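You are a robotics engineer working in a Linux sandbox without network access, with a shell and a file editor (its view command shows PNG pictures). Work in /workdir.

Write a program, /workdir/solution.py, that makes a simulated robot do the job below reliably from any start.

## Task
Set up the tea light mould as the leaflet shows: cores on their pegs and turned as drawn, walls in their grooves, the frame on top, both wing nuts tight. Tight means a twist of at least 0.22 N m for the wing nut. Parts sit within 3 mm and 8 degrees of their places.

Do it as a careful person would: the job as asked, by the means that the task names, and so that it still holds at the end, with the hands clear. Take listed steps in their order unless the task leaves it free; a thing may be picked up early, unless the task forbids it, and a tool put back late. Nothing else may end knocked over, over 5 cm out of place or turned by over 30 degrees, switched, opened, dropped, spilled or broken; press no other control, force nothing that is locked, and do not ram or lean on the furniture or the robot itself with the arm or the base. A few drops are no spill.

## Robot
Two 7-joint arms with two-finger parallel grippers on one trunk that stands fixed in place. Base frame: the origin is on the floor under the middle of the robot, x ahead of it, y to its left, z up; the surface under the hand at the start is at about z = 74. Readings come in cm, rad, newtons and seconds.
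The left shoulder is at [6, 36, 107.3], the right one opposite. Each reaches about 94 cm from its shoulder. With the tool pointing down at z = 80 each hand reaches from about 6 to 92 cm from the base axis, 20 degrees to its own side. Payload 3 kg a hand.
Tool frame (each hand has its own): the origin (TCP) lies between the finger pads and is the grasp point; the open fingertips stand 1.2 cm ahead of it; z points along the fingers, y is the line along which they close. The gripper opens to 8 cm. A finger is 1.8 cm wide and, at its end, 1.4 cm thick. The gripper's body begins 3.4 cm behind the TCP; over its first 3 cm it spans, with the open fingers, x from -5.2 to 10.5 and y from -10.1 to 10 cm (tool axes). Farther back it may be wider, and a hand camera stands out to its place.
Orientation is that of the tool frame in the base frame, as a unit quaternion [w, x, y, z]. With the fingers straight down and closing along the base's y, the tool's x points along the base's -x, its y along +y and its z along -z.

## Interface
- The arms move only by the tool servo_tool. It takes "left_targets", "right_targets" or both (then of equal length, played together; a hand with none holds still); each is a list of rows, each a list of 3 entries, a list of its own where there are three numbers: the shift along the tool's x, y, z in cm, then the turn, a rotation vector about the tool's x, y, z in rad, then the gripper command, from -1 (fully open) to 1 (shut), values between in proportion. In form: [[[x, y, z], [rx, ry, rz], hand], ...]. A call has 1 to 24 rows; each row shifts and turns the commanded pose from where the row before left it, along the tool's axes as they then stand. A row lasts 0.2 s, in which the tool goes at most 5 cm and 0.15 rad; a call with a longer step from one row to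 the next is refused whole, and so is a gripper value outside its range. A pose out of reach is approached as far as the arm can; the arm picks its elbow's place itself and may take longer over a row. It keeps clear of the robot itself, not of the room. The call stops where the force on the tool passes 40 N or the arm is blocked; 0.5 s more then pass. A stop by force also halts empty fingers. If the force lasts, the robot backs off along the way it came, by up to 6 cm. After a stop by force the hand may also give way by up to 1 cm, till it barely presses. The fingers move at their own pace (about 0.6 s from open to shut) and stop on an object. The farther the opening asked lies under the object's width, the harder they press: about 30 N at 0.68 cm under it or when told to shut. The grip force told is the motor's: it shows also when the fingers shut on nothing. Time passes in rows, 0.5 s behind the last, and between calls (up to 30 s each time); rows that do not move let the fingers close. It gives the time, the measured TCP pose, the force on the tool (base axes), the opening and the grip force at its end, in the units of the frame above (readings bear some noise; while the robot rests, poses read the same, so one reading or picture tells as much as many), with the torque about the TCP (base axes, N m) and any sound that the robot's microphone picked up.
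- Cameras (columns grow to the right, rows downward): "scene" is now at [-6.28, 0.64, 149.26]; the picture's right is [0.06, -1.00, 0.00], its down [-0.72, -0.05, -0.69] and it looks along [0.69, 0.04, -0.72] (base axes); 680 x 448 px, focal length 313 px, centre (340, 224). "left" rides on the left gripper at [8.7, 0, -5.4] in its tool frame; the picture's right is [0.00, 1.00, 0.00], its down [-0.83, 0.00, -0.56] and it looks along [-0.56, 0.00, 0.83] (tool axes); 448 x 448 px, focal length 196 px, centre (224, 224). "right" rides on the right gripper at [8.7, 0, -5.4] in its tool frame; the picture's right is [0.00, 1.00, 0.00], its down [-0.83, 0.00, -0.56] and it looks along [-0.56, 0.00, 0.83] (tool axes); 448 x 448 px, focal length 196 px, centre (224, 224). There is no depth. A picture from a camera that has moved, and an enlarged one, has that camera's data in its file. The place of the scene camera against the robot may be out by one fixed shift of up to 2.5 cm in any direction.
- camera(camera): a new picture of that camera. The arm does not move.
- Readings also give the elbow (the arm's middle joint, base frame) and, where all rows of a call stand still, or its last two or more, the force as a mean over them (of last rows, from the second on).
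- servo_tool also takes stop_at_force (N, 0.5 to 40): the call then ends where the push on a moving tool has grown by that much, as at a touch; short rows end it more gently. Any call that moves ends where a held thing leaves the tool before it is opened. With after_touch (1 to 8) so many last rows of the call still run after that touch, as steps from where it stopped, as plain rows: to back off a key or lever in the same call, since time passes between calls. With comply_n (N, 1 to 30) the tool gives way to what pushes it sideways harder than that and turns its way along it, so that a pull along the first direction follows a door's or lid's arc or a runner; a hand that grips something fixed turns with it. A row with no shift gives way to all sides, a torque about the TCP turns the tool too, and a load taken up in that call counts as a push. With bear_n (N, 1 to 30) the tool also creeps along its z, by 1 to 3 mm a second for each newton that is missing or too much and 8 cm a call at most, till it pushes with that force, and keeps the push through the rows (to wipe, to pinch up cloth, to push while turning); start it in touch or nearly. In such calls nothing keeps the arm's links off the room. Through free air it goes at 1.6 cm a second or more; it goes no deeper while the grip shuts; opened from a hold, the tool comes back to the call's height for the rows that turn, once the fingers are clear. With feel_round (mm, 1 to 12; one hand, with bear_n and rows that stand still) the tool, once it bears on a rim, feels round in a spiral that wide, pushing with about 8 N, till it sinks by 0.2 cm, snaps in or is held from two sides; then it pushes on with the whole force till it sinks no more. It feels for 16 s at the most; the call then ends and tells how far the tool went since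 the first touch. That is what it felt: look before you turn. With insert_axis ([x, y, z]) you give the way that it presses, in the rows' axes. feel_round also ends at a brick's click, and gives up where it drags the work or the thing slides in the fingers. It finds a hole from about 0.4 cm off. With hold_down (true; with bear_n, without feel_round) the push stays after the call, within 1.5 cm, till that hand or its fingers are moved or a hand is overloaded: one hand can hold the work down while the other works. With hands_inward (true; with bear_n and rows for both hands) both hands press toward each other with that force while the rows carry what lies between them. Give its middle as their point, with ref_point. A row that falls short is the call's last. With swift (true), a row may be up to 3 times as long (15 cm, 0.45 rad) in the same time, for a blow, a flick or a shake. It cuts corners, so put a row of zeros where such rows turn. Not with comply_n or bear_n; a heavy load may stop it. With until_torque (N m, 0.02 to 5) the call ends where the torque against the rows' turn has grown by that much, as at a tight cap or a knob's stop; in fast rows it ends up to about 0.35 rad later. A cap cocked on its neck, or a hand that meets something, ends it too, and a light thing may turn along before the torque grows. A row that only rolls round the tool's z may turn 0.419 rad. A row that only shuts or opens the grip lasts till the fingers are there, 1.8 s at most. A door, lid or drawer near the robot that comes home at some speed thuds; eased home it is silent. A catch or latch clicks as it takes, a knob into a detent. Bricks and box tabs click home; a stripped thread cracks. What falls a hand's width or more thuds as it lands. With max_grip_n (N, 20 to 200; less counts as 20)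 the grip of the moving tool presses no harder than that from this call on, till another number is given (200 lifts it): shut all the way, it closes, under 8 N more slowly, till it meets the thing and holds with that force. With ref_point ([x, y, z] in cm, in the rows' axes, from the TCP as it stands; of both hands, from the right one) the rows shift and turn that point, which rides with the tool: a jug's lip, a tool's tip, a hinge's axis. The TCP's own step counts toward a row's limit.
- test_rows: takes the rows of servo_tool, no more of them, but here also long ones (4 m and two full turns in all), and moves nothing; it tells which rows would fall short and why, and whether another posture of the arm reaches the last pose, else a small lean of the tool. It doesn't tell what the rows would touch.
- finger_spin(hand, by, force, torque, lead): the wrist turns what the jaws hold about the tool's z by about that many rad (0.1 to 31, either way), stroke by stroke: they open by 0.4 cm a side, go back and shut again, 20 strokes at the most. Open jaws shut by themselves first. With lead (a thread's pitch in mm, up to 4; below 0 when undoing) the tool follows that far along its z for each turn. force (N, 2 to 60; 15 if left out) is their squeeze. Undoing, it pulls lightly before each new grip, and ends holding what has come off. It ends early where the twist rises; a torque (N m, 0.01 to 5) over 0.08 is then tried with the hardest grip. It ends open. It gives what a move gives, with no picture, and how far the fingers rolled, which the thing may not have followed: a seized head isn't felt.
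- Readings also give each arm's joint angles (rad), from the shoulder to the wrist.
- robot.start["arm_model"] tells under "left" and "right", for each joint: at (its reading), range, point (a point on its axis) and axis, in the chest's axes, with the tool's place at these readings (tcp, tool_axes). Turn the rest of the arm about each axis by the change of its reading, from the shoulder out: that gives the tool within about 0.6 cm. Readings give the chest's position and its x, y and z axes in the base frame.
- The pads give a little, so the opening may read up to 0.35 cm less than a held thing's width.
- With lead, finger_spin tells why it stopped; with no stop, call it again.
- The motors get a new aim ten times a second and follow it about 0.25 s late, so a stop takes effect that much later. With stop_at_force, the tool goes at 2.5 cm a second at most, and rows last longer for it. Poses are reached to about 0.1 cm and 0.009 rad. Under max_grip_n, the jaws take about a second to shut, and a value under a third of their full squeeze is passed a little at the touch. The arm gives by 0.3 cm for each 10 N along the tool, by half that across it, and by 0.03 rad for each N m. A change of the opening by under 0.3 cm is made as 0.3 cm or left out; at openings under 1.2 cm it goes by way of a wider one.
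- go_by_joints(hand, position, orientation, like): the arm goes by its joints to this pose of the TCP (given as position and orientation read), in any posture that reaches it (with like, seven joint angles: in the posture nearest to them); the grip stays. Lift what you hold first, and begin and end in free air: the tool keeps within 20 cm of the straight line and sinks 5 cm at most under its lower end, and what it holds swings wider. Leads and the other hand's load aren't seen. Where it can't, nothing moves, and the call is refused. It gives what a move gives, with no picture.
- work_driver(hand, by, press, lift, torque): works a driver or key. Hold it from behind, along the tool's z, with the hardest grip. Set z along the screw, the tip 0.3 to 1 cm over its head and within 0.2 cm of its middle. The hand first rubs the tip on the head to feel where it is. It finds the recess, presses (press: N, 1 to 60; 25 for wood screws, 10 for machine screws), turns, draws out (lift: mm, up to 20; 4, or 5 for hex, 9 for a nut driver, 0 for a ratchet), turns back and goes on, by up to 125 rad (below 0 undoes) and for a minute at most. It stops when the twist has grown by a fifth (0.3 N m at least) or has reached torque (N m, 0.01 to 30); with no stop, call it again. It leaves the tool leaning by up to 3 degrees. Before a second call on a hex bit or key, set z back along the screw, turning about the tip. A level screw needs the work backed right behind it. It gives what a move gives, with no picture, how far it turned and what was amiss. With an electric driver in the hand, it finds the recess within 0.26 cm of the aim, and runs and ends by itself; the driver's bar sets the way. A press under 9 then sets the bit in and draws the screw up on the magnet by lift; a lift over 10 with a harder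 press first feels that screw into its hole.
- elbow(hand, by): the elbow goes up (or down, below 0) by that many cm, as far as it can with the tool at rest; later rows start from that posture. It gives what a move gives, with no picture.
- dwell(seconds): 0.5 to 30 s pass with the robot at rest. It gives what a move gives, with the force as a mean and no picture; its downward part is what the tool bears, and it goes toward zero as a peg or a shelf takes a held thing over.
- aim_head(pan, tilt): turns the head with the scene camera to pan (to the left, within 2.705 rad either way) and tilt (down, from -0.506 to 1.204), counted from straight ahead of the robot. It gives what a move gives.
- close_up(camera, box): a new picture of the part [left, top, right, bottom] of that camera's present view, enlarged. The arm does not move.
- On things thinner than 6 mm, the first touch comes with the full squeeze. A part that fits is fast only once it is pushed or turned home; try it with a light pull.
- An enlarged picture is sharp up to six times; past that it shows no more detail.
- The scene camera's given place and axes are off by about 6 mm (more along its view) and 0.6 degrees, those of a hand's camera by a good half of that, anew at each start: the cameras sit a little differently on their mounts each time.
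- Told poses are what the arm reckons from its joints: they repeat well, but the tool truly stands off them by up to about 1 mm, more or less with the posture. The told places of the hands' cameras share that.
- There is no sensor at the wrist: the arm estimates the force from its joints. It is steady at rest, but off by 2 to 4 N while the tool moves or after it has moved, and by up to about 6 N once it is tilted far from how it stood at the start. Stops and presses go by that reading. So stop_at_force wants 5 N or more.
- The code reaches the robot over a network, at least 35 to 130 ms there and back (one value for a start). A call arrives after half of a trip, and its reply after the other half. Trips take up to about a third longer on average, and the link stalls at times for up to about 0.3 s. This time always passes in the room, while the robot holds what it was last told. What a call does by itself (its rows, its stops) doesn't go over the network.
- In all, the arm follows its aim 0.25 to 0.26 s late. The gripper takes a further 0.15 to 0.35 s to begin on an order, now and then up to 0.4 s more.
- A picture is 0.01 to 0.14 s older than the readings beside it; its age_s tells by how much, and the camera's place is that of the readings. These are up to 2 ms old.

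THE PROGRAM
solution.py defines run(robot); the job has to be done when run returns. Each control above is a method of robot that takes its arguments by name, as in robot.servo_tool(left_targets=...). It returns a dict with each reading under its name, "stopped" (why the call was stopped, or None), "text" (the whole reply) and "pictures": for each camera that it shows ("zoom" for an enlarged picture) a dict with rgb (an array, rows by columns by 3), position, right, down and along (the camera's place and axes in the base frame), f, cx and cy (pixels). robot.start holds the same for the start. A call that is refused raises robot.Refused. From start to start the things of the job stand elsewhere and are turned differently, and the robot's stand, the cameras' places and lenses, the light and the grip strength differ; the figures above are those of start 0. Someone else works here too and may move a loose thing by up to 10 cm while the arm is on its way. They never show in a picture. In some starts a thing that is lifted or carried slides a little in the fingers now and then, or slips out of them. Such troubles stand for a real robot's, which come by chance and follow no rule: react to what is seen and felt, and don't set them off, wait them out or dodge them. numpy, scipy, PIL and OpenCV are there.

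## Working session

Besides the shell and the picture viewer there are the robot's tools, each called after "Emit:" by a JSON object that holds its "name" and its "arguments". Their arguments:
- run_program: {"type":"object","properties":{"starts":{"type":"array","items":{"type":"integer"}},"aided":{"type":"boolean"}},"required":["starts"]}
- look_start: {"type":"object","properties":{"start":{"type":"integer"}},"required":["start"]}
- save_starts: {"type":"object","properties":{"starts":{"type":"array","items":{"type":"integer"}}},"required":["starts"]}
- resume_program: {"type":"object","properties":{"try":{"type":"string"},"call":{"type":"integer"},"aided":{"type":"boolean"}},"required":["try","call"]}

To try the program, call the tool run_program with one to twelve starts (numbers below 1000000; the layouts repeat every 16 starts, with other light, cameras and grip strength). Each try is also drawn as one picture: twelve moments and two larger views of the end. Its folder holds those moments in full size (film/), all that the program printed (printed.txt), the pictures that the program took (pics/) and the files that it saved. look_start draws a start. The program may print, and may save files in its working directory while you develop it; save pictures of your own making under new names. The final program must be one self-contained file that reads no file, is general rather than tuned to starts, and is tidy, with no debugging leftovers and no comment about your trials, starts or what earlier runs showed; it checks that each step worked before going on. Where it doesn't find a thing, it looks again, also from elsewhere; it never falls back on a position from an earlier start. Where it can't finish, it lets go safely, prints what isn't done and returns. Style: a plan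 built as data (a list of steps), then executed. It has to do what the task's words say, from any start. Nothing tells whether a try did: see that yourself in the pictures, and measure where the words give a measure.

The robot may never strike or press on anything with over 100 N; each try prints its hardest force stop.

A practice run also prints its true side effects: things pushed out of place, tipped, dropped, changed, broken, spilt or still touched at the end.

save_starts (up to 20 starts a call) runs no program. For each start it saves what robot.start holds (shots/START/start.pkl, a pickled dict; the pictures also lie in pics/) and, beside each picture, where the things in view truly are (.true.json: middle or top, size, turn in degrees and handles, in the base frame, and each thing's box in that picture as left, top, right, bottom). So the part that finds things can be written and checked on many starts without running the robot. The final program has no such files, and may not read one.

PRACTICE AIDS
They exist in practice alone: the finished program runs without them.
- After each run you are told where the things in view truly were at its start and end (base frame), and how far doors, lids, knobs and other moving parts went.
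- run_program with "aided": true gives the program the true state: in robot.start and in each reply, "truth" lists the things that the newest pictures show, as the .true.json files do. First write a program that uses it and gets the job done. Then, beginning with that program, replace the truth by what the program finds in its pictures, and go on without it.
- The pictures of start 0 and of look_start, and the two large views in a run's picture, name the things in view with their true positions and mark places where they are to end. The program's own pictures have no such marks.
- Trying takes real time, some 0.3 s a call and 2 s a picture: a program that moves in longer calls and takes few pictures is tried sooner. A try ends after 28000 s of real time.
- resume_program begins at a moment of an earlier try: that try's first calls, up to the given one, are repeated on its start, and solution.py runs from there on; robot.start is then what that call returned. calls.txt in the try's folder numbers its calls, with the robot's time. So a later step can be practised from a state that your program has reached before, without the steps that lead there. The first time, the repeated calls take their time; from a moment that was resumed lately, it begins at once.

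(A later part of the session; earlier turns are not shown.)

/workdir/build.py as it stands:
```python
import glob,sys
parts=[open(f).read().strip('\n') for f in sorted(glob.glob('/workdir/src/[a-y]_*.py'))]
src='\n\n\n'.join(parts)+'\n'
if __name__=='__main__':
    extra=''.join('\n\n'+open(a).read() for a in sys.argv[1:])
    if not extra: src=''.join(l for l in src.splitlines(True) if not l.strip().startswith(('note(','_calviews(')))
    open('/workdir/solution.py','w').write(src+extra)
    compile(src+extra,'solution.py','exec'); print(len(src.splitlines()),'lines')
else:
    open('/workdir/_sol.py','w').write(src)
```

```bash
cd /workdir && python3 build.py && cp solution.py final_v6.py && rm -rf src_v6 && cp -r src src_v6 && md5sum solution.py && grep -nE "note\(|_calviews|truth|open\(|pickle|print\(" solution.py; awk 'length>120{print FILENAME": "FNR}' solution.py; python3 -m pyflakes solution.py 2>&1 | head; grep -nE "^\s*#|  # " solution.py | head -50; cat src/y_plan.py; head -30 solution.py
```

```text
2659 lines
299b37077508fcb0561a97190a4be749  solution.py
2653:            print(f"Trouble: {trouble}.")
2659:    print("Not done: " + "; ".join(undone) + "." if undone else "The mould is set up.")
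python3.13: No module named pyflakes
15:# ---------------------------------------------------------------- poses (cm, rad)
99:# ---------------------------------------------------------------- solids
226:# ---------------------------------------------------------------- the hand (tool axes)
254:# ---------------------------------------------------------------- the parts
485:# ---------------------------------------------------------------- pictures
487:# Colours as (log red / green, log blue / green), in light and in shade.
647:# ---------------------------------------------------------------- fitting shapes to pictures
907:# ---------------------------------------------------------------- what stands where
1140:# ---------------------------------------------------------------- the arms
1143:# Balls that hold an arm: share of the way from elbow to wrist, offset towards the trunk, radius.
1184:    # ------------------------------------------------------------ readings
1211:    # ------------------------------------------------------------ the model
1281:    # ------------------------------------------------------------ moving
1388:    # ------------------------------------------------------------ looking
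1404:# ---------------------------------------------------------------- planning
1512:    # ------------------------------------------------------------ ways
1616:    # ------------------------------------------------------------ grasps and places
1862:# ---------------------------------------------------------------- the work
1880:    # ------------------------------------------------------------ going about
1916:    # ------------------------------------------------------------ finding things
2115:    # ------------------------------------------------------------ handling
2330:    # ------------------------------------------------------------ the nuts
2397:    # ------------------------------------------------------------ keeping order
2503:# ---------------------------------------------------------------- the plan
# ---------------------------------------------------------------- the plan


class Reach:
    """The base comes nearer, by so many cm at most, till each hand gets at one of the given steps' places."""

    kind = None

    def __init__(self, words, seats, most):
        self.words, self.seats, self.most = words, seats, most

    def done(self, job):
        return job.in_reach

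    def advance(self, job):
        job.draw_nearer(self)


class Fit:
    """A part goes down into its place on the base; entry is how deep it is guided on that way.

    way_in holds (x, y, height over the entry, turn about x, turn about y), and trials the offsets at
    which that way is tried; touch is the force that ends it. If the part catches, the presses follow,
    each with the shifts by which it rubs along x and its way of feeling. From the height slides the
    part finds home alone; shortfalls are the heights to let it go at. proof is the share of its edges
    that a look must find in place.
    """

    most_tilt, most_offset, best_width = 0.85, np.inf, FULL_GAP
    way_in = [(0, 0, 0.4, 0, 0), (0, 0, -0.4, 0, 0)]
    trials = [(0, 0), *circle(0.15, 5)]
    touch, presses = 6, [((), {}), ((), {"feel_round": 3})]
    slides, shortfalls, proof = 0.5, (0, 0.15, 0.3), 0.5

    def __init__(self, words, kind, place, entry, heading=0.0):
        self.words, self.kind, self.entry = words, kind, entry
        self.place = pose(place, turn(heading * Z))
        self.turns, self.touches = kind.fits, [kind]

    def accepts(self, world, at):
        """Whether a part at the pose sits in this place, turned as drawn."""
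        turns = self.kind.fits if len(self.kind.variants) <= 2 else self.kind.alike
        return mismatch(self.kind, at, world.base.pose @ self.place, turns) < 0.35

    def done(self, job):
        return self in job.fitted

    def advance(self, job):
        job.bring(self)


class Stand(Fit):
    """A long wall dips one end into its groove, draws it to the groove's end and lowers the other."""

    way_in = [(0.45, 0, 0.9, 0, -0.06), (0.45, 0, 0.2, 0, -0.06), (-0.15, 0, 0.2, 0, -0.06), (-0.15, 0, -0.3, 0, 0)]
    trials = [(0, 0), (0, 0.1), (0, -0.1), (-0.2, 0), (0, 0.2), (0, -0.2)]
    touch, presses = 10, [([0.05] * 10 + [-0.05] * 3 + [0] * 3, {})]
    slides, shortfalls, proof = 0.05, (0,), 0.76

    def __init__(self, words, y):
        super().__init__(words, WALL, (0, y, 1.1), entry=0.5, heading=np.pi * (y > 0))


class Slide(Fit):
    """A cross wall enters its grooves one corner after the other, since the long walls tip easily."""

    best_width = 2.0
    way_in = [(0, 0.16, 0.8, 0.13, 0), (0, 0.16, 0, 0.13, 0), (0, -0.16, 0, 0.13, 0), (0, -0.16, -0.45, 0, 0),
              (0, 0, -0.5, 0, 0)]
    trials = [(0, 0), (0.1, 0), (-0.1, 0), (0.2, 0), (-0.2, 0), (0, 0.1), (0, -0.1)]
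    presses = []
    slides, shortfalls, proof = 2.6, (1.2, 1.6, 2.0), 0.58

    def __init__(self, words, x):
        super().__init__(words, CROSS, (x, 0, BASE_TOP), entry=4.0)
        self.touches = [CROSS, WALL]


class Cover(Fit):
    """The frame goes over both studs."""

    presses = [((), {"feel_round": 4})]
    slides, shortfalls, proof = 1.3, (0, 0.5, 1.0), 0.7

    def __init__(self, words):
        super().__init__(words, FRAME, (0, 0, 5.6), entry=2.4)


class Screw(Fit):
    """A nut goes onto its stud, held on its axis at any heading."""

    most_tilt, most_offset = 0.12, 0.25
    presses = [((), {"feel_round": 3})]
    slides, shortfalls, proof = 0.22, (0,), 0.62

    def __init__(self, words, x):
        super().__init__(words, NUT, (x, 0, 7.3), entry=0.7)
        self.turns = pose(R=turn(np.outer(np.arange(12) * np.pi / 6, Z)))

    def accepts(self, world, at):
        off = at[:3, 3] - world.seat(self)[:3, 3]
        return np.linalg.norm(off[:2]) < 0.25 and off[2] < 0.35 and at[2, 2] > 0.98


class Tighten:
    """The nuts of the given steps are screwed down; the torque leaves a margin for its rough reading."""

    kind = None

    def __init__(self, words, seats, torque):
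        self.words, self.seats, self.torque = words, seats, torque

    def done(self, job):
        return job.tight

    def advance(self, job):
        job.tighten(self)


NUTS = [Screw("first wing nut on its stud", -STUD_X), Screw("second wing nut on its stud", STUD_X)]
PLAN = [
    Reach("base within reach of both hands", NUTS, most=3.5),
    Fit("star core on its peg", STAR, (-6, 0, BASE_TOP), entry=1.0),
    Fit("heart core on its peg", HEART, (0, 0, BASE_TOP), entry=1.0),
    Fit("hexagon core on its peg", HEXAGON, (6, 0, BASE_TOP), entry=1.0),
    Stand("back wall in its groove", 3.1),
    Stand("front wall in its groove", -3.1),
    Slide("second cross wall in its grooves", -3),
    Slide("third cross wall in its grooves", 3),
    Slide("first cross wall in its grooves", -9),
    Slide("fourth cross wall in its grooves", 9),
    Cover("frame on top"),
    *NUTS,
    Tighten("both wing nuts tight", NUTS, torque=0.7),
]
MOST_MOVES, MOST_DOUBT = 110, 24


def run(robot):
    job, most_fitted = Job(robot), 0
    for _ in range(MOST_MOVES):
        try:
            job.catch_up()
            step = next((s for s in PLAN if not s.done(job)), None)
            if step is None:
                break
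            if len(job.fitted) > most_fitted:
                most_fitted, job.doubt = len(job.fitted), 0.0
            step.advance(job)
        except (Trouble, robot.Refused, ValueError, IndexError) as trouble:
            print(f"Trouble: {trouble}.")
            job.suspect(trouble)
        if job.doubt > MOST_DOUBT:
            break
    job.withdraw()
    undone = [step.words for step in PLAN if not step.done(job)]
    print("Not done: " + "; ".join(undone) + "." if undone else "The mould is set up.")
"""Sets up the tea light mould: cores, walls, frame and wing nuts, as listed in PLAN at the end.

The parts are found by fitting their shapes to the hand cameras' pictures. Each step of the plan is
advanced move by move until a look confirms it; after a trouble the board is surveyed anew.
"""

import contextlib
import itertools

import cv2
import numpy as np
from scipy.spatial import ConvexHull, cKDTree
from scipy.spatial.transform import Rotation

# ---------------------------------------------------------------- poses (cm, rad)

X, Y, Z = np.eye(3)
CHANCE = np.random.default_rng(1)


def unit(v):
    v = np.asarray(v, float)
    return v / np.maximum(np.linalg.norm(v, axis=-1, keepdims=True), 1e-12)


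def turn(vector):
    return Rotation.from_rotvec(vector).as_matrix()


def turn_vector(R):
```

Emit:
{"name": "run_program", "arguments": {"starts": [720,721,722,723,724,725,726,729,730,731,733,734], "aided": false}}

```text
start 720: the program ran to its end; ended at 1719 s after 1170 calls; force stops 1, the hardest at 40 N; side effects: none; picture: runs/065_start720/film.png
truly, at the start (base frame, cm): mould base middle [76.6, 14.8, 78.8], turned -89.0 degrees; star core middle [56.2, -14.4, 76.1], turned -103.0 degrees; heart core middle [65.1, 6.3, 76.1], turned 27.0 degrees; hexagon core middle [47.6, -16.0, 76.1], turned -161.0 degrees; grooved wall middle [72.4, 41.7, 77.0], turned 21.0 degrees; grooved wall middle [72.8, -30.7, 77.0], turned -60.0 degrees; cross wall middle [51.8, 5.0, 76.8], turned -179.0 degrees; cross wall middle [51.0, 45.6, 76.8], turned 55.0 degrees; cross wall middle [68.8, -0.5, 76.8], turned 19.0 degrees; cross wall middle [71.7, -6.7, 76.8], turned -91.0 degrees; clamp frame middle [55.7, 16.1, 75.3], turned -5.0 degrees; wing nut middle [45.7, 35.8, 75.5], turned -167.0 degrees; wing nut middle [60.6, -20.1, 75.5], turned 19.0 degrees; work board middle [63.3, 10.0, 74.4], turned -89.0 degrees
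truly, at the end (base frame, cm): mould base middle [73.4, 12.9, 78.8], turned -90.0 degrees; star core middle [73.6, 18.9, 77.7], turned -90.0 degrees; heart core middle [73.4, 12.9, 77.7], turned -91.0 degrees; hexagon core middle [73.4, 6.9, 77.7], turned 89.0 degrees; grooved wall middle [76.5, 12.9, 78.1], turned 90.0 degrees; grooved wall middle [70.3, 12.9, 78.1], turned -91.0 degrees; cross wall middle [73.4, 9.9, 78.4], turned -90.0 degrees; cross wall middle [73.5, 21.9, 78.4], turned -91.0 degrees; cross wall middle [73.4, 15.9, 78.4], turned -91.0 degrees; cross wall middle [73.4, 3.9, 78.4], turned -90.0 degrees; clamp frame middle [73.5, 12.9, 80.9], turned 89.0 degrees; wing nut middle [73.5, 24.8, 82.4], turned 59.0 degrees; wing nut middle [73.3, 1.0, 82.4], turned 60.0 degrees
Trouble: a move of the left arm ended early: stopped in row 3 (left hand): the held thing left the tool; the commanded pose is now the measured one.
The mould is set up.

start 721: the program ran to its end; ended at 1412 s after 980 calls; force stops 0; side effects: none; picture: runs/065_start721/film.png
truly, at the start (base frame, cm): mould base middle [51.2, 9.9, 78.8], turned -90.0 degrees; star core middle [60.6, 5.6, 76.1], turned -142.0 degrees; heart core middle [53.3, 38.5, 76.1], turned 87.0 degrees; hexagon core middle [54.2, -33.3, 75.3], turned -141.0 degrees; grooved wall middle [38.7, 44.6, 77.0], turned -53.0 degrees; grooved wall middle [39.9, -24.5, 77.0], turned 149.0 degrees; cross wall middle [59.3, 27.3, 76.8], turned 150.0 degrees; cross wall middle [33.1, 31.4, 76.6], turned -69.0 degrees; cross wall middle [56.0, -12.8, 76.8], turned -36.0 degrees; cross wall middle [43.8, -11.6, 76.8], turned -162.0 degrees; clamp frame middle [39.4, 9.8, 75.3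], turned -90.0 degrees; wing nut middle [49.1, 50.0, 75.5], turned -30.0 degrees; wing nut middle [67.4, 1.8, 75.5], turned 110.0 degrees; work board middle [51.2, 9.9, 74.4], turned -90.0 degrees; mould leaflet middle [84.7, 6.1, 87.3], turned -96.0 degrees
truly, at the end (base frame, cm): mould base middle [51.2, 10.1, 78.8], turned -90.0 degrees; star core middle [51.4, 16.1, 77.7], turned -90.0 degrees; heart core middle [51.3, 10.1, 77.7], turned -90.0 degrees; hexagon core middle [51.2, 4.2, 77.7], turned -90.0 degrees; grooved wall middle [54.3, 10.1, 78.1], turned 90.0 degrees; grooved wall middle [48.1, 10.2, 78.1], turned -90.0 degrees; cross wall middle [51.3, 13.1, 78.4], turned -91.0 degrees; cross wall middle [51.2, 1.2, 78.4], turned 90.0 degrees; cross wall middle [51.3, 19.1, 78.4], turned 90.0 degrees; cross wall middle [51.3, 7.1, 78.4], turned 90.0 degrees; clamp frame middle [51.3, 10.1, 80.9], turned -90.0 degrees; wing nut middle [51.1, -1.8, 82.4], turned -3.0 degrees; wing nut middle [51.3, 22.0, 82.4], turned 96.0 degrees
The mould is set up.

start 722: the program ran to its end; ended at 1703 s after 1125 calls; force stops 0; side effects: none; picture: runs/065_start722/film.png
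truly, at the start (base frame, cm): mould base middle [51.6, 0.8, 78.8], turned -89.0 degrees; star core middle [38.9, -34.3, 76.1], turned 137.0 degrees; heart core middle [56.4, 40.6, 76.1], turned 89.0 degrees; hexagon core middle [45.3, -36.9, 76.1], turned 8.0 degrees; grooved wall middle [64.5, 15.3, 77.0], turned -55.0 degrees; grooved wall middle [59.0, -40.1, 77.0], turned 105.0 degrees; cross wall middle [30.8, 20.8, 74.5], turned -157.0 degrees; cross wall middle [61.6, 35.6, 76.8], turned -150.0 degrees; cross wall middle [61.8, -20.5, 76.8], turned 144.0 degrees; cross wall middle [66.5, -10.6, 76.8], turned 144.0 degrees; clamp frame middle [39.8, 0.6, 75.3], turned -89.0 degrees; wing nut middle [44.5, 25.0, 75.5], turned -64.0 degrees; wing nut middle [50.1, -41.8, 74.6], turned -44.0 degrees; work board middle [51.6, 0.8, 74.4], turned -89.0 degrees
truly, at the end (base frame, cm): mould base middle [51.4, 0.3, 78.8], turned -90.0 degrees; star core middle [51.5, 6.3, 77.7], turned -90.0 degrees; heart core middle [51.4, 0.2, 77.7], turned -90.0 degrees; hexagon core middle [51.4, -5.7, 77.7], turned -90.0 degrees; grooved wall middle [54.5, 0.3, 78.1], turned 90.0 degrees; grooved wall middle [48.3, 0.3, 78.1], turned -90.0 degrees; cross wall middle [51.4, -8.7, 78.4], turned -90.0 degrees; cross wall middle [51.4, 9.2, 78.4], turned 90.0 degrees; cross wall middle [51.4, 3.3, 78.4], turned 90.0 degrees; cross wall middle [51.4, -2.8, 78.4], turned 90.0 degrees; clamp frame middle [51.4, 0.2, 80.9], turned -90.0 degrees; wing nut middle [51.4, 12.2, 82.4], turned 172.0 degrees; wing nut middle [51.3, -11.6, 82.4], turned 54.0 degrees
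Trouble: the heart core is not where it was.
Trouble: the cross wall slipped out of the fingers.
The mould is set up.

start 723: the program ran to its end; ended at 1811 s after 1204 calls; force stops 0; side effects: none; picture: runs/065_start723/film.png
truly, at the start (base frame, cm): mould base middle [54.8, 3.0, 78.8], turned -90.0 degrees; star core middle [65.2, -0.7, 76.1], turned -21.0 degrees; heart core middle [66.1, 20.1, 76.1], turned -89.0 degrees; hexagon core middle [42.6, -21.6, 76.1], turned 159.0 degrees; grooved wall middle [49.0, 41.9, 77.0], turned 144.0 degrees; grooved wall middle [56.5, -37.1, 77.0], turned 19.0 degrees; cross wall middle [61.0, 37.6, 76.8], turned -149.0 degrees; cross wall middle [58.1, 21.5, 76.8], turned 105.0 degrees; cross wall middle [49.6, -15.2, 76.8], turned -35.0 degrees; cross wall middle [70.0, -6.1, 76.8], turned -88.0 degrees; clamp frame middle [43.0, 2.9, 75.3], turned -90.0 degrees; wing nut middle [66.0, 29.6, 75.5], turned 1.0 degrees; wing nut middle [57.9, -17.5, 75.5], turned -121.0 degrees; work board middle [54.8, 3.0, 74.4], turned -90.0 degrees
truly, at the end (base frame, cm): mould base middle [54.8, 3.0, 78.8], turned -90.0 degrees; star core middle [54.9, 9.0, 77.7], turned -90.0 degrees; heart core middle [54.8, 3.0, 77.7], turned -90.0 degrees; hexagon core middle [54.8, -2.9, 77.7], turned -90.0 degrees; grooved wall middle [57.9, 3.0, 78.1], turned 90.0 degrees; grooved wall middle [51.7, 3.1, 78.1], turned -90.0 degrees; cross wall middle [54.8, -5.9, 78.4], turned -90.0 degrees; cross wall middle [54.8, 0.1, 78.4], turned -90.0 degrees; cross wall middle [54.8, 6.0, 78.4], turned -90.0 degrees; cross wall middle [54.8, 12.0, 78.4], turned -90.0 degrees; clamp frame middle [54.8,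 3.0, 80.9], turned -90.0 degrees; wing nut middle [54.7, -8.9, 82.4], turned 49.0 degrees; wing nut middle [54.8, 14.9, 82.4], turned 25.0 degrees
Trouble: the grooved wall is not in its place.
Trouble: the grooved wall slipped out of the fingers.
Trouble: the wing nut is not where it was.
The mould is set up.

start 724: the program ran to its end; ended at 2103 s after 1365 calls; force stops 0; side effects: none; picture: runs/065_start724/film.png
truly, at the start (base frame, cm): mould base middle [60.3, 8.6, 78.8], turned -88.0 degrees; star core middle [69.2, -29.4, 76.1], turned 158.0 degrees; heart core middle [76.4, 16.1, 76.1], turned -68.0 degrees; hexagon core middle [41.5, -7.2, 75.3], turned 91.0 degrees; grooved wall middle [67.3, 27.6, 77.0], turned 173.0 degrees; grooved wall middle [47.0, -27.5, 77.0], turned -92.0 degrees; cross wall middle [55.2, 34.0, 76.8], turned -16.0 degrees; cross wall middle [68.7, 18.5, 76.8], turned -143.0 degrees; cross wall middle [80.0, -15.0, 76.5], turned -114.0 degrees; cross wall middle [58.9, -17.2, 76.8], turned -170.0 degrees; clamp frame middle [48.5, 8.2, 75.3], turned -88.0 degrees; wing nut middle [68.3, 9.8, 75.5], turned 58.0 degrees; wing nut middle [63.3, -14.5, 75.5], turned 4.0 degrees; work board middle [60.3, 8.6, 74.4], turned -88.0 degrees
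truly, at the end (base frame, cm): mould base middle [60.2, 8.5, 78.8], turned -89.0 degrees; star core middle [60.2, 14.5, 77.7], turned -89.0 degrees; heart core middle [60.2, 8.5, 77.7], turned -89.0 degrees; hexagon core middle [60.3, 2.6, 77.7], turned -89.0 degrees; grooved wall middle [63.3, 8.6, 78.1], turned 91.0 degrees; grooved wall middle [57.1, 8.5, 78.1], turned -89.0 degrees; cross wall middle [60.0, 17.5, 78.4], turned -89.0 degrees; cross wall middle [60.1, 11.5, 78.4], turned 91.0 degrees; cross wall middle [60.4, -0.5, 78.4], turned -89.0 degrees; cross wall middle [60.2, 5.5, 78.4], turned 91.0 degrees; clamp frame middle [60.2, 8.6, 80.9], turned -89.0 degrees; wing nut middle [60.0, 20.4, 82.4], turned -5.0 degrees; wing nut middle [60.4, -3.4, 82.4], turned -179.0 degrees
Trouble: the wing nut slipped out of the fingers.
Trouble: the wing nut slipped out of the fingers.
The mould is set up.

start 725: the program ran to its end; ended at 1481 s after 1019 calls; force stops 0; side effects: none; picture: runs/065_start725/film.png
truly, at the start (base frame, cm): mould base middle [65.6, 0.0, 78.8], turned -90.0 degrees; star core middle [77.1, -7.8, 76.1], turned -111.0 degrees; heart core middle [74.6, 8.0, 76.1], turned 1.0 degrees; hexagon core middle [69.0, -37.9, 76.1], turned 145.0 degrees; grooved wall middle [66.0, 39.1, 77.0], turned -32.0 degrees; grooved wall middle [53.7, -31.9, 77.0], turned 87.0 degrees; cross wall middle [69.1, 21.9, 76.8], turned -108.0 degrees; cross wall middle [56.1, 21.0, 76.8], turned 119.0 degrees; cross wall middle [76.0, -19.9, 76.8], turned -46.0 degrees; cross wall middle [64.3, -27.7, 76.8], turned 27.0 degrees; clamp frame middle [53.8, 0.0, 75.3], turned -90.0 degrees; wing nut middle [48.6, 22.0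, 75.5], turned -52.0 degrees; wing nut middle [69.5, -28.3, 75.5], turned -117.0 degrees; work board middle [65.6, 0.0, 74.4], turned -90.0 degrees; mould leaflet middle [102.5, -5.3, 87.3], turned -106.0 degrees
truly, at the end (base frame, cm): mould base middle [65.6, 0.1, 78.8], turned -91.0 degrees; star core middle [65.8, 6.1, 77.7], turned -90.0 degrees; heart core middle [65.6, 0.1, 77.7], turned -91.0 degrees; hexagon core middle [65.5, -5.9, 77.7], turned -91.0 degrees; grooved wall middle [62.5, 0.1, 78.1], turned -91.0 degrees; grooved wall middle [68.7, 0.0, 78.1], turned 89.0 degrees; cross wall middle [65.5, -8.9, 78.4], turned 89.0 degrees; cross wall middle [65.6, -2.9, 78.4], turned -91.0 degrees; cross wall middle [65.7, 3.1, 78.4], turned 89.0 degrees; cross wall middle [65.8, 9.1, 78.4], turned 89.0 degrees; clamp frame middle [65.5, 0.0, 80.9], turned -91.0 degrees; wing nut middle [65.7, 12.0, 82.4], turned -63.0 degrees; wing nut middle [65.4, -11.8, 82.4], turned -56.0 degrees
Trouble: the cross wall slipped out of the fingers.
The mould is set up.

start 726: the program ran to its end; ended at 2001 s after 1355 calls; force stops 0; side effects: none; picture: runs/065_start726/film.png
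truly, at the start (base frame, cm): mould base middle [48.3, 3.3, 78.8], turned -89.0 degrees; star core middle [63.9, 1.6, 76.1], turned -6.0 degrees; heart core middle [57.8, 25.8, 76.1], turned -61.0 degrees; hexagon core middle [27.3, -6.9, 75.3], turned 85.0 degrees; grooved wall middle [49.8, 34.9, 77.0], turned 1.0 degrees; grooved wall middle [55.9, -27.1, 77.0], turned 172.0 degrees; cross wall middle [46.4, 40.5, 76.8], turned 109.0 degrees; cross wall middle [34.7, 38.1, 76.8], turned -48.0 degrees; cross wall middle [38.4, -31.2, 76.8], turned -69.0 degrees; cross wall middle [28.8, -14.2, 74.5], turned 6.0 degrees; clamp frame middle [36.5, 3.1, 75.3], turned -89.0 degrees; wing nut middle [61.1, 19.6, 75.5], turned -102.0 degrees; wing nut middle [59.8, 10.7, 75.5], turned 125.0 degrees; mould leaflet middle [78.9, 1.9, 87.3], turned -90.0 degrees; work board middle [48.3, 3.3, 74.4], turned -89.0 degrees
truly, at the end (base frame, cm): mould base middle [48.3, 3.6, 78.8], turned -90.0 degrees; star core middle [48.4, 9.6, 77.7], turned -90.0 degrees; heart core middle [48.3, 3.6, 77.7], turned -90.0 degrees; hexagon core middle [48.3, -2.4, 77.7], turned -90.0 degrees; grooved wall middle [45.2, 3.6, 78.1], turned -90.0 degrees; grooved wall middle [51.4, 3.6, 78.1], turned 90.0 degrees; cross wall middle [48.3, 6.6, 78.4], turned -90.0 degrees; cross wall middle [48.2, 12.6, 78.4], turned -90.0 degrees; cross wall middle [48.3, 0.6, 78.4], turned -90.0 degrees; cross wall middle [48.3, -5.4, 78.4], turned -90.0 degrees; clamp frame middle [48.3, 3.5, 80.9], turned -90.0 degrees; wing nut middle [48.2, -8.3, 82.4], turned -154.0 degrees; wing nut middle [48.3, 15.5, 82.4], turned -8.0 degrees
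Trouble: the heart core is not where it was.
Trouble: the wing nut slipped out of the fingers.
The mould is set up.

start 729: the program ran to its end; ended at 1535 s after 1043 calls; force stops 0; side effects: none; picture: runs/065_start729/film.png
truly, at the start (base frame, cm): mould base middle [60.4, 8.1, 78.8], turned 63.0 degrees; star core middle [32.1, -9.5, 75.4], turned -87.0 degrees; heart core middle [37.6, 31.3, 76.1], turned -77.0 degrees; hexagon core middle [42.8, -30.0, 76.1], turned -78.0 degrees; grooved wall middle [43.3, 38.4, 77.0], turned 1.0 degrees; grooved wall middle [55.1, -21.5, 77.0], turned -13.0 degrees; cross wall middle [62.3, 40.9, 76.8], turned 177.0 degrees; cross wall middle [58.5, 34.1, 76.8], turned -117.0 degrees; cross wall middle [56.8, -31.0, 76.8], turned 60.0 degrees; cross wall middle [67.5, -8.5, 76.8], turned -88.0 degrees; clamp frame middle [39.9, 7.4, 75.3], turned -90.0 degrees; wing nut middle [45.3, 45.6, 75.5], turned -128.0 degrees; wing nut middle [48.0, -12.6, 75.5], turned -108.0 degrees; work board middle [51.7, 7.4, 74.4], turned -90.0 degrees; mould leaflet middle [83.8, 16.3, 87.3], turned -92.0 degrees
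truly, at the end (base frame, cm): mould base middle [60.5, 8.2, 78.8], turned 63.0 degrees; star core middle [57.6, 2.8, 77.7], turned 63.0 degrees; heart core middle [60.5, 8.2, 77.7], turned 63.0 degrees; hexagon core middle [63.2, 13.5, 77.7], turned 63.0 degrees; grooved wall middle [63.3, 6.8, 78.1], turned 63.0 degrees; grooved wall middle [57.7, 9.6, 78.1], turned -117.0 degrees; cross wall middle [56.4, 0.2, 78.4], turned 63.0 degrees; cross wall middle [61.8, 10.8, 78.4], turned 63.0 degrees; cross wall middle [64.5, 16.2, 78.4], turned 63.0 degrees; cross wall middle [59.2, 5.5, 78.4], turned -117.0 degrees; clamp frame middle [60.5, 8.1, 80.9], turned -117.0 degrees; wing nut middle [65.8, 18.8, 82.4], turned -59.0 degrees; wing nut middle [55.1, -2.5, 82.4], turned 65.0 degrees
The mould is set up.

start 730: the program ran to its end; ended at 1559 s after 1061 calls; force stops 0; side effects: none; picture: runs/065_start730/film.png
truly, at the start (base frame, cm): mould base middle [65.8, 17.2, 78.8], turned 113.0 degrees; star core middle [51.5, -6.7, 76.1], turned 166.0 degrees; heart core middle [42.6, 38.5, 76.1], turned 46.0 degrees; hexagon core middle [57.4, -17.9, 76.1], turned 85.0 degrees; grooved wall middle [57.2, 42.8, 77.0], turned 4.0 degrees; grooved wall middle [71.0, -24.0, 77.0], turned -120.0 degrees; cross wall middle [50.3, 50.0, 76.8], turned 124.0 degrees; cross wall middle [58.7, 49.4, 76.8], turned -146.0 degrees; cross wall middle [65.5, -3.4, 76.8], turned 178.0 degrees; cross wall middle [40.0, -19.5, 76.0], turned -10.0 degrees; clamp frame middle [43.6, 13.3, 75.3], turned -99.0 degrees; wing nut middle [42.0, 43.5, 75.5], turned -167.0 degrees; wing nut middle [58.0, -24.3, 75.5], turned 41.0 degrees; work board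 middle [57.3, 11.3, 74.4], turned -86.0 degrees
truly, at the end (base frame, cm): mould base middle [65.6, 17.4, 78.8], turned 113.0 degrees; star core middle [67.8, 11.8, 77.7], turned 113.0 degrees; heart core middle [65.6, 17.4, 77.7], turned 112.0 degrees; hexagon core middle [63.2, 22.9, 77.7], turned 113.0 degrees; grooved wall middle [62.7, 16.2, 78.1], turned -67.0 degrees; grooved wall middle [68.4, 18.6, 78.1], turned 113.0 degrees; cross wall middle [69.0, 9.1, 78.4], turned -67.0 degrees; cross wall middle [64.4, 20.2, 78.4], turned 112.0 degrees; cross wall middle [66.7, 14.6, 78.4], turned 112.0 degrees; cross wall middle [62.1, 25.7, 78.4], turned -67.0 degrees; clamp frame middle [65.6, 17.4, 80.9], turned 113.0 degrees; wing nut middle [61.0, 28.4, 82.4], turned -6.0 degrees; wing nut middle [70.2, 6.4, 82.4], turned 118.0 degrees
Trouble: the star core is not where it was.
The mould is set up.

start 731: the program ran to its end; ended at 3095 s after 2101 calls; force stops 0; side effects: none; picture: runs/065_start731/film.png
truly, at the start (base frame, cm): mould base middle [69.0, -0.2, 78.8], turned -83.0 degrees; star core middle [54.8, -23.4, 76.1], turned -22.0 degrees; heart core middle [64.9, 22.8, 76.1], turned -108.0 degrees; hexagon core middle [79.4, -10.1, 76.1], turned 120.0 degrees; grooved wall middle [72.3, 36.8, 77.0], turned -43.0 degrees; grooved wall middle [64.2, -29.1, 77.0], turned -118.0 degrees; cross wall middle [51.6, 16.0, 76.8], turned -124.0 degrees; cross wall middle [77.8, 14.3, 76.8], turned -14.0 degrees; cross wall middle [81.8, 4.4, 76.8], turned 13.0 degrees; cross wall middle [84.5, -20.1, 76.8], turned -144.0 degrees; clamp frame middle [56.4, -3.1, 75.3], turned -88.0 degrees; wing nut middle [48.5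, 22.4, 74.6], turned -173.0 degrees; wing nut middle [74.0, -33.5, 75.5], turned 154.0 degrees; work board middle [68.1, -2.8, 74.4], turned -88.0 degrees
truly, at the end (base frame, cm): mould base middle [68.7, -0.3, 78.8], turned -84.0 degrees; star core middle [68.2, 5.7, 77.7], turned -84.0 degrees; heart core middle [68.7, -0.3, 77.7], turned -83.0 degrees; hexagon core middle [69.4, -6.2, 77.7], turned -84.0 degrees; grooved wall middle [71.8, 0.1, 78.1], turned 96.0 degrees; grooved wall middle [65.6, -0.6, 78.1], turned 96.0 degrees; cross wall middle [69.0, -3.2, 78.4], turned 96.0 degrees; cross wall middle [68.4, 2.7, 78.4], turned -84.0 degrees; cross wall middle [69.7, -9.2, 78.4], turned 97.0 degrees; cross wall middle [67.8, 8.7, 78.4], turned 96.0 degrees; clamp frame middle [68.7, -0.2, 80.9], turned -84.0 degrees; wing nut middle [70.0, -12.1, 82.4], turned 66.0 degrees; wing nut middle [67.4, 11.5, 82.4], turned 2.0 degrees
Trouble: the grooved wall is not in its place.
Trouble: the grooved wall is not in its place.
Trouble: the grooved wall is not in its place.
Trouble: the grooved wall is not in its place.
Trouble: the cross wall slipped out of the fingers.
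The mould is set up.

start 733: the program ran to its end; ended at 1709 s after 1200 calls; force stops 0; side effects: none; picture: runs/065_start733/film.png
truly, at the start (base frame, cm): mould base middle [53.7, -3.1, 78.8], turned -82.0 degrees; star core middle [50.7, -38.1, 76.1], turned 69.0 degrees; heart core middle [33.6, 29.2, 76.1], turned -10.0 degrees; hexagon core middle [63.2, -26.2, 76.1], turned 0.0 degrees; grooved wall middle [47.3, 36.6, 77.0], turned -32.0 degrees; grooved wall middle [43.9, -40.3, 77.0], turned -78.0 degrees; cross wall middle [64.3, 20.9, 76.8], turned 14.0 degrees; cross wall middle [53.8, 18.2, 76.8], turned -149.0 degrees; cross wall middle [65.7, -12.8, 76.8], turned 43.0 degrees; cross wall middle [56.8, -27.7, 76.8], turned -69.0 degrees; clamp frame middle [37.4, 5.2, 75.3], turned -97.0 degrees; wing nut middle [47.8, 21.8, 75.5], turned -115.0 degrees; wing nut middle [66.4, -21.6, 75.5], turned 176.0 degrees; mould leaflet middle [86.5, 9.2, 87.3], turned -77.0 degrees; work board middle [50.1, 0.2, 74.4], turned -90.0 degrees
truly, at the end (base frame, cm): mould base middle [53.5, -3.1, 78.8], turned -83.0 degrees; star core middle [52.9, 2.9, 77.7], turned -83.0 degrees; heart core middle [53.5, -3.1, 77.7], turned -83.0 degrees; hexagon core middle [54.2, -9.0, 77.7], turned -83.0 degrees; grooved wall middle [56.6, -2.7, 78.1], turned 97.0 degrees; grooved wall middle [50.4, -3.5, 78.1], turned -83.0 degrees; cross wall middle [54.6, -12.0, 78.4], turned 97.0 degrees; cross wall middle [53.1, -0.1, 78.4], turned -83.0 degrees; cross wall middle [53.9, -6.1, 78.4], turned 97.0 degrees; cross wall middle [52.4, 5.9, 78.4], turned -83.0 degrees; clamp frame middle [53.5, -3.0, 80.9], turned 97.0 degrees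; wing nut middle [54.9, -14.9, 82.4], turned -145.0 degrees; wing nut middle [52.1, 8.7, 82.4], turned 29.0 degrees
Trouble: the clamp frame is not in its place.
Trouble: the clamp frame slipped out of the fingers.
The mould is set up.

start 734: the program ran to its end; ended at 1637 s after 1109 calls; force stops 0; side effects: none; picture: runs/065_start734/film.png
truly, at the start (base frame, cm): mould base middle [47.3, -9.3, 78.8], turned 87.0 degrees; star core middle [57.1, 4.4, 76.1], turned 151.0 degrees; heart core middle [40.8, 23.2, 76.1], turned 96.0 degrees; hexagon core middle [57.7, -8.3, 76.1], turned 113.0 degrees; grooved wall middle [45.4, 42.1, 77.0], turned 33.0 degrees; grooved wall middle [56.2, -33.8, 77.0], turned -81.0 degrees; cross wall middle [57.3, 40.4, 76.8], turned 175.0 degrees; cross wall middle [60.5, 18.7, 76.8], turned 129.0 degrees; cross wall middle [45.6, -28.9, 76.8], turned 116.0 degrees; cross wall middle [38.8, -35.0, 76.8], turned -151.0 degrees; clamp frame middle [34.8, 3.9, 75.3], turned -91.0 degrees; wing nut middle [59.3, 29.0, 75.5], turned 113.0 degrees; wing nut middle [64.3, -12.8, 74.7], turned -132.0 degrees; mould leaflet middle [79.0, 15.0, 87.3], turned -82.0 degrees; work board middle [46.6, 3.6, 74.4], turned -91.0 degrees
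truly, at the end (base frame, cm): mould base middle [47.3, -9.2, 78.8], turned 86.0 degrees; star core middle [46.7, -15.2, 77.7], turned 86.0 degrees; heart core middle [47.3, -9.2, 77.7], turned 86.0 degrees; hexagon core middle [47.6, -3.3, 77.7], turned 86.0 degrees; grooved wall middle [50.4, -9.5, 78.1], turned 86.0 degrees; grooved wall middle [44.2, -9.0, 78.1], turned -94.0 degrees; cross wall middle [46.7, -18.2, 78.4], turned 86.0 degrees; cross wall middle [47.1, -12.2, 78.4], turned 86.0 degrees; cross wall middle [47.5, -6.2, 78.4], turned -94.0 degrees; cross wall middle [47.8, -0.3, 78.4], turned -94.0 degrees; clamp frame middle [47.2, -9.2, 80.9], turned -94.0 degrees; wing nut middle [48.0, 2.6, 82.4], turned 169.0 degrees; wing nut middle [46.5, -21.1, 82.4], turned 162.0 degrees
The mould is set up.
```

```bash
cd /workdir && md5sum solution.py final_v6.py && cat > /tmp/chk3.py <<'E'
src=open('/tmp/chk.py').read()
D='''D={
720:"73.4 12.9 78.8 -90|73.6 18.9 77.7 -90|73.4 12.9 77.7 -91|73.4 6.9 77.7 89|76.5 12.9 78.1 90|70.3 12.9 78.1 -91|73.4 9.9 78.4 -90|73.5 21.9 78.4 -91|73.4 15.9 78.4 -91|73.4 3.9 78.4 -90|73.5 12.9 80.9 89|73.5 24.8 82.4 0|73.3 1.0 82.4 0",
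721:"51.2 10.1 78.8 -90|51.4 16.1 77.7 -90|51.3 10.1 77.7 -90|51.2 4.2 77.7 -90|54.3 10.1 78.1 90|48.1 10.2 78.1 -90|51.3 13.1 78.4 -91|51.2 1.2 78.4 90|51.3 19.1 78.4 90|51.3 7.1 78.4 90|51.3 10.1 80.9 -90|51.1 -1.8 82.4 0|51.3 22.0 82.4 0",
722:"51.4 0.3 78.8 -90|51.5 6.3 77.7 -90|51.4 0.2 77.7 -90|51.4 -5.7 77.7 -90|54.5 0.3 78.1 90|48.3 0.3 78.1 -90|51.4 -8.7 78.4 -90|51.4 9.2 78.4 90|51.4 3.3 78.4 90|51.4 -2.8 78.4 90|51.4 0.2 80.9 -90|51.4 12.2 82.4 0|51.3 -11.6 82.4 0",
723:"54.8 3.0 78.8 -90|54.9 9.0 77.7 -90|54.8 3.0 77.7 -90|54.8 -2.9 77.7 -90|57.9 3.0 78.1 90|51.7 3.1 78.1 -90|54.8 -5.9 78.4 -90|54.8 0.1 78.4 -90|54.8 6.0 78.4 -90|54.8 12.0 78.4 -90|54.8 3.0 80.9 -90|54.7 -8.9 82.4 0|54.8 14.9 82.4 0",
724:"60.2 8.5 78.8 -89|60.2 14.5 77.7 -89|60.2 8.5 77.7 -89|60.3 2.6 77.7 -89|63.3 8.6 78.1 91|57.1 8.5 78.1 -89|60.0 17.5 78.4 -89|60.1 11.5 78.4 91|60.4 -0.5 78.4 -89|60.2 5.5 78.4 91|60.2 8.6 80.9 -89|60.0 20.4 82.4 0|60.4 -3.4 82.4 0",
725:"65.6 0.1 78.8 -91|65.8 6.1 77.7 -90|65.6 0.1 77.7 -91|65.5 -5.9 77.7 -91|62.5 0.1 78.1 -91|68.7 0.0 78.1 89|65.5 -8.9 78.4 89|65.6 -2.9 78.4 -91|65.7 3.1 78.4 89|65.8 9.1 78.4 89|65.5 0.0 80.9 -91|65.7 12.0 82.4 0|65.4 -11.8 82.4 0",
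726:"48.3 3.6 78.8 -90|48.4 9.6 77.7 -90|48.3 3.6 77.7 -90|48.3 -2.4 77.7 -90|45.2 3.6 78.1 -90|51.4 3.6 78.1 90|48.3 6.6 78.4 -90|48.2 12.6 78.4 -90|48.3 0.6 78.4 -90|48.3 -5.4 78.4 -90|48.3 3.5 80.9 -90|48.2 -8.3 82.4 0|48.3 15.5 82.4 0",
729:"60.5 8.2 78.8 63|57.6 2.8 77.7 63|60.5 8.2 77.7 63|63.2 13.5 77.7 63|63.3 6.8 78.1 63|57.7 9.6 78.1 -117|56.4 0.2 78.4 63|61.8 10.8 78.4 63|64.5 16.2 78.4 63|59.2 5.5 78.4 -117|60.5 8.1 80.9 -117|65.8 18.8 82.4 0|55.1 -2.5 82.4 0",
730:"65.6 17.4 78.8 113|67.8 11.8 77.7 113|65.6 17.4 77.7 112|63.2 22.9 77.7 113|62.7 16.2 78.1 -67|68.4 18.6 78.1 113|69.0 9.1 78.4 -67|64.4 20.2 78.4 112|66.7 14.6 78.4 112|62.1 25.7 78.4 -67|65.6 17.4 80.9 113|61.0 28.4 82.4 0|70.2 6.4 82.4 0",
731:"68.7 -0.3 78.8 -84|68.2 5.7 77.7 -84|68.7 -0.3 77.7 -83|69.4 -6.2 77.7 -84|71.8 0.1 78.1 96|65.6 -0.6 78.1 96|69.0 -3.2 78.4 96|68.4 2.7 78.4 -84|69.7 -9.2 78.4 97|67.8 8.7 78.4 96|68.7 -0.2 80.9 -84|70.0 -12.1 82.4 0|67.4 11.5 82.4 0",
733:"53.5 -3.1 78.8 -83|52.9 2.9 77.7 -83|53.5 -3.1 77.7 -83|54.2 -9.0 77.7 -83|56.6 -2.7 78.1 97|50.4 -3.5 78.1 -83|54.6 -12.0 78.4 97|53.1 -0.1 78.4 -83|53.9 -6.1 78.4 97|52.4 5.9 78.4 -83|53.5 -3.0 80.9 97|54.9 -14.9 82.4 0|52.1 8.7 82.4 0",
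734:"47.3 -9.2 78.8 86|46.7 -15.2 77.7 86|47.3 -9.2 77.7 86|47.6 -3.3 77.7 86|50.4 -9.5 78.1 86|44.2 -9.0 78.1 -94|46.7 -18.2 78.4 86|47.1 -12.2 78.4 86|47.5 -6.2 78.4 -94|47.8 -0.3 78.4 -94|47.2 -9.2 80.9 -94|48.0 2.6 82.4 0|46.5 -21.1 82.4 0"}
'''
exec('import numpy as np\n'+D+src[src.index('seats=['):])
E
python3 /tmp/chk3.py
for s in 720 721 722 723 724 725 726 729 730 731 733 734; do d=runs/065_start$s; echo "$s thud=$(grep -ci thud $d/calls.txt) crack=$(grep -ci crack $d/calls.txt) torque=$(grep -i 'stopped' $d/calls.txt | grep -ci torque) left_tool=$(grep -ci 'left the tool' $d/calls.txt)"; done; head -3 runs/065_start720/calls.txt | cut -c1-300; ls runs/065_start720 | head
```

```text
299b37077508fcb0561a97190a4be749  solution.py
299b37077508fcb0561a97190a4be749  final_v6.py
720 seats filled 12 worst offset 1.1 mm worst turn 1 deg
721 seats filled 12 worst offset 1.1 mm worst turn 1 deg
722 seats filled 12 worst offset 1.1 mm worst turn 0 deg
723 seats filled 12 worst offset 1.1 mm worst turn 0 deg
724 seats filled 12 worst offset 1.1 mm worst turn 0 deg
725 seats filled 12 worst offset 1.4 mm worst turn 1 deg
726 seats filled 12 worst offset 1.1 mm worst turn 0 deg
729 seats filled 12 worst offset 1.4 mm worst turn 0 deg
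730 seats filled 12 worst offset 1.2 mm worst turn 1 deg
731 seats filled 12 worst offset 1.1 mm worst turn 180 deg
733 seats filled 12 worst offset 1.0 mm worst turn 0 deg
734 seats filled 12 worst offset 1.8 mm worst turn 0 deg
720 thud=0 crack=0 torque=0 left_tool=0
721 thud=0 crack=0 torque=0 left_tool=0
722 thud=0 crack=0 torque=0 left_tool=0
723 thud=0 crack=0 torque=0 left_tool=0
724 thud=0 crack=0 torque=0 left_tool=0
725 thud=0 crack=0 torque=0 left_tool=0
726 thud=0 crack=0 torque=0 left_tool=0
729 thud=0 crack=0 torque=0 left_tool=0
730 thud=0 crack=0 torque=0 left_tool=0
731 thud=0 crack=0 torque=0 left_tool=0
733 thud=0 crack=0 torque=0 left_tool=0
734 thud=0 crack=0 torque=0 left_tool=0
1 1.6 s servo_tool
2 2.9 s servo_tool
3 3.0 s camera
calls.txt
film
film.png
pics
printed.txt
solution.py
```

View /workdir/runs/065_start731/film.png

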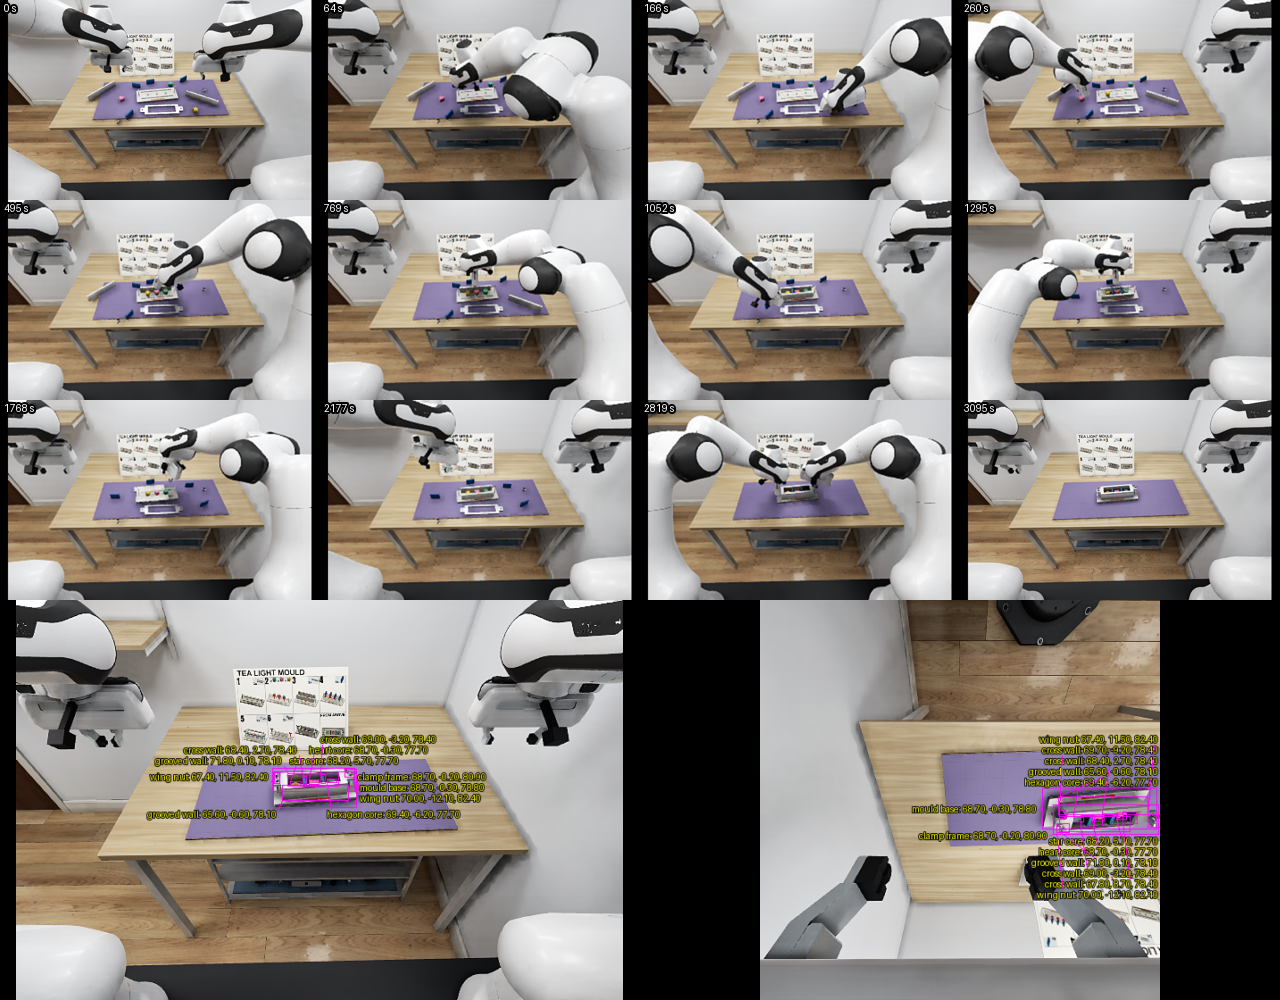

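```bash
cd /workdir && ls runs/065_start731/pics | grep png | tail -12; ls runs/065_start731/pics | grep -c png; ls runs/065_start731/film; cat mont.py | head -30; grep -n "" runs/065_start720/printed.txt
```

```text
940_zoom.png
944_zoom.png
952_zoom.png
958_zoom.png
964_zoom.png
973_zoom.png
978_zoom.png
981_zoom.png
986_zoom.png
989_zoom.png
994_zoom.png
997_zoom.png
414
00_0s.png
01_64s.png
02_166s.png
03_260s.png
04_495s.png
05_769s.png
06_1052s.png
07_1295s.png
08_1768s.png
09_2177s.png
10_2819s.png
11_3095s.png
import sys
from PIL import Image, ImageDraw
def mont(files,out,cols=3,scale=1.0,rot=False):
    ims=[Image.open(f).convert('RGB') for f in files]
    if rot: ims=[i.rotate(180) for i in ims]
    ims=[i.resize((int(i.width*scale),int(i.height*scale)),Image.LANCZOS) for i in ims]
    w=max(i.width for i in ims);h=max(i.height for i in ims)
    W=Image.new('RGB',(w*cols,h*((len(ims)+cols-1)//cols)))
    for k,i in enumerate(ims):
        ImageDraw.Draw(i).text((3,3),files[k].split('/')[-1][:-4],fill=(255,0,0))
        W.paste(i,((k%cols)*w,(k//cols)*h))
    W.save(out)
if __name__=='__main__':
    mont(sys.argv[4:],sys.argv[1],int(sys.argv[2]),abs(float(sys.argv[3])),float(sys.argv[3])<0)
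1:Trouble: a move of the left arm ended early: stopped in row 3 (left hand): the held thing left the tool; the commanded pose is now the measured one.
2:The mould is set up.
```

```bash
cd /workdir && d=runs/065_start731/pics && f=$(ls $d | grep png | sort -n | tail -6 | sed "s|^|$d/|") && echo $f && python3 mont.py /tmp/a.png 3 1.0 $f && python3 -c "
from PIL import Image; print(Image.open('/tmp/a.png').size)"
```

```text
runs/065_start731/pics/2033_zoom.png runs/065_start731/pics/2034_zoom.png runs/065_start731/pics/2041_zoom.png runs/065_start731/pics/2042_zoom.png runs/065_start731/pics/2166_zoom.png runs/065_start731/pics/2170_zoom.png
(1344, 896)
```

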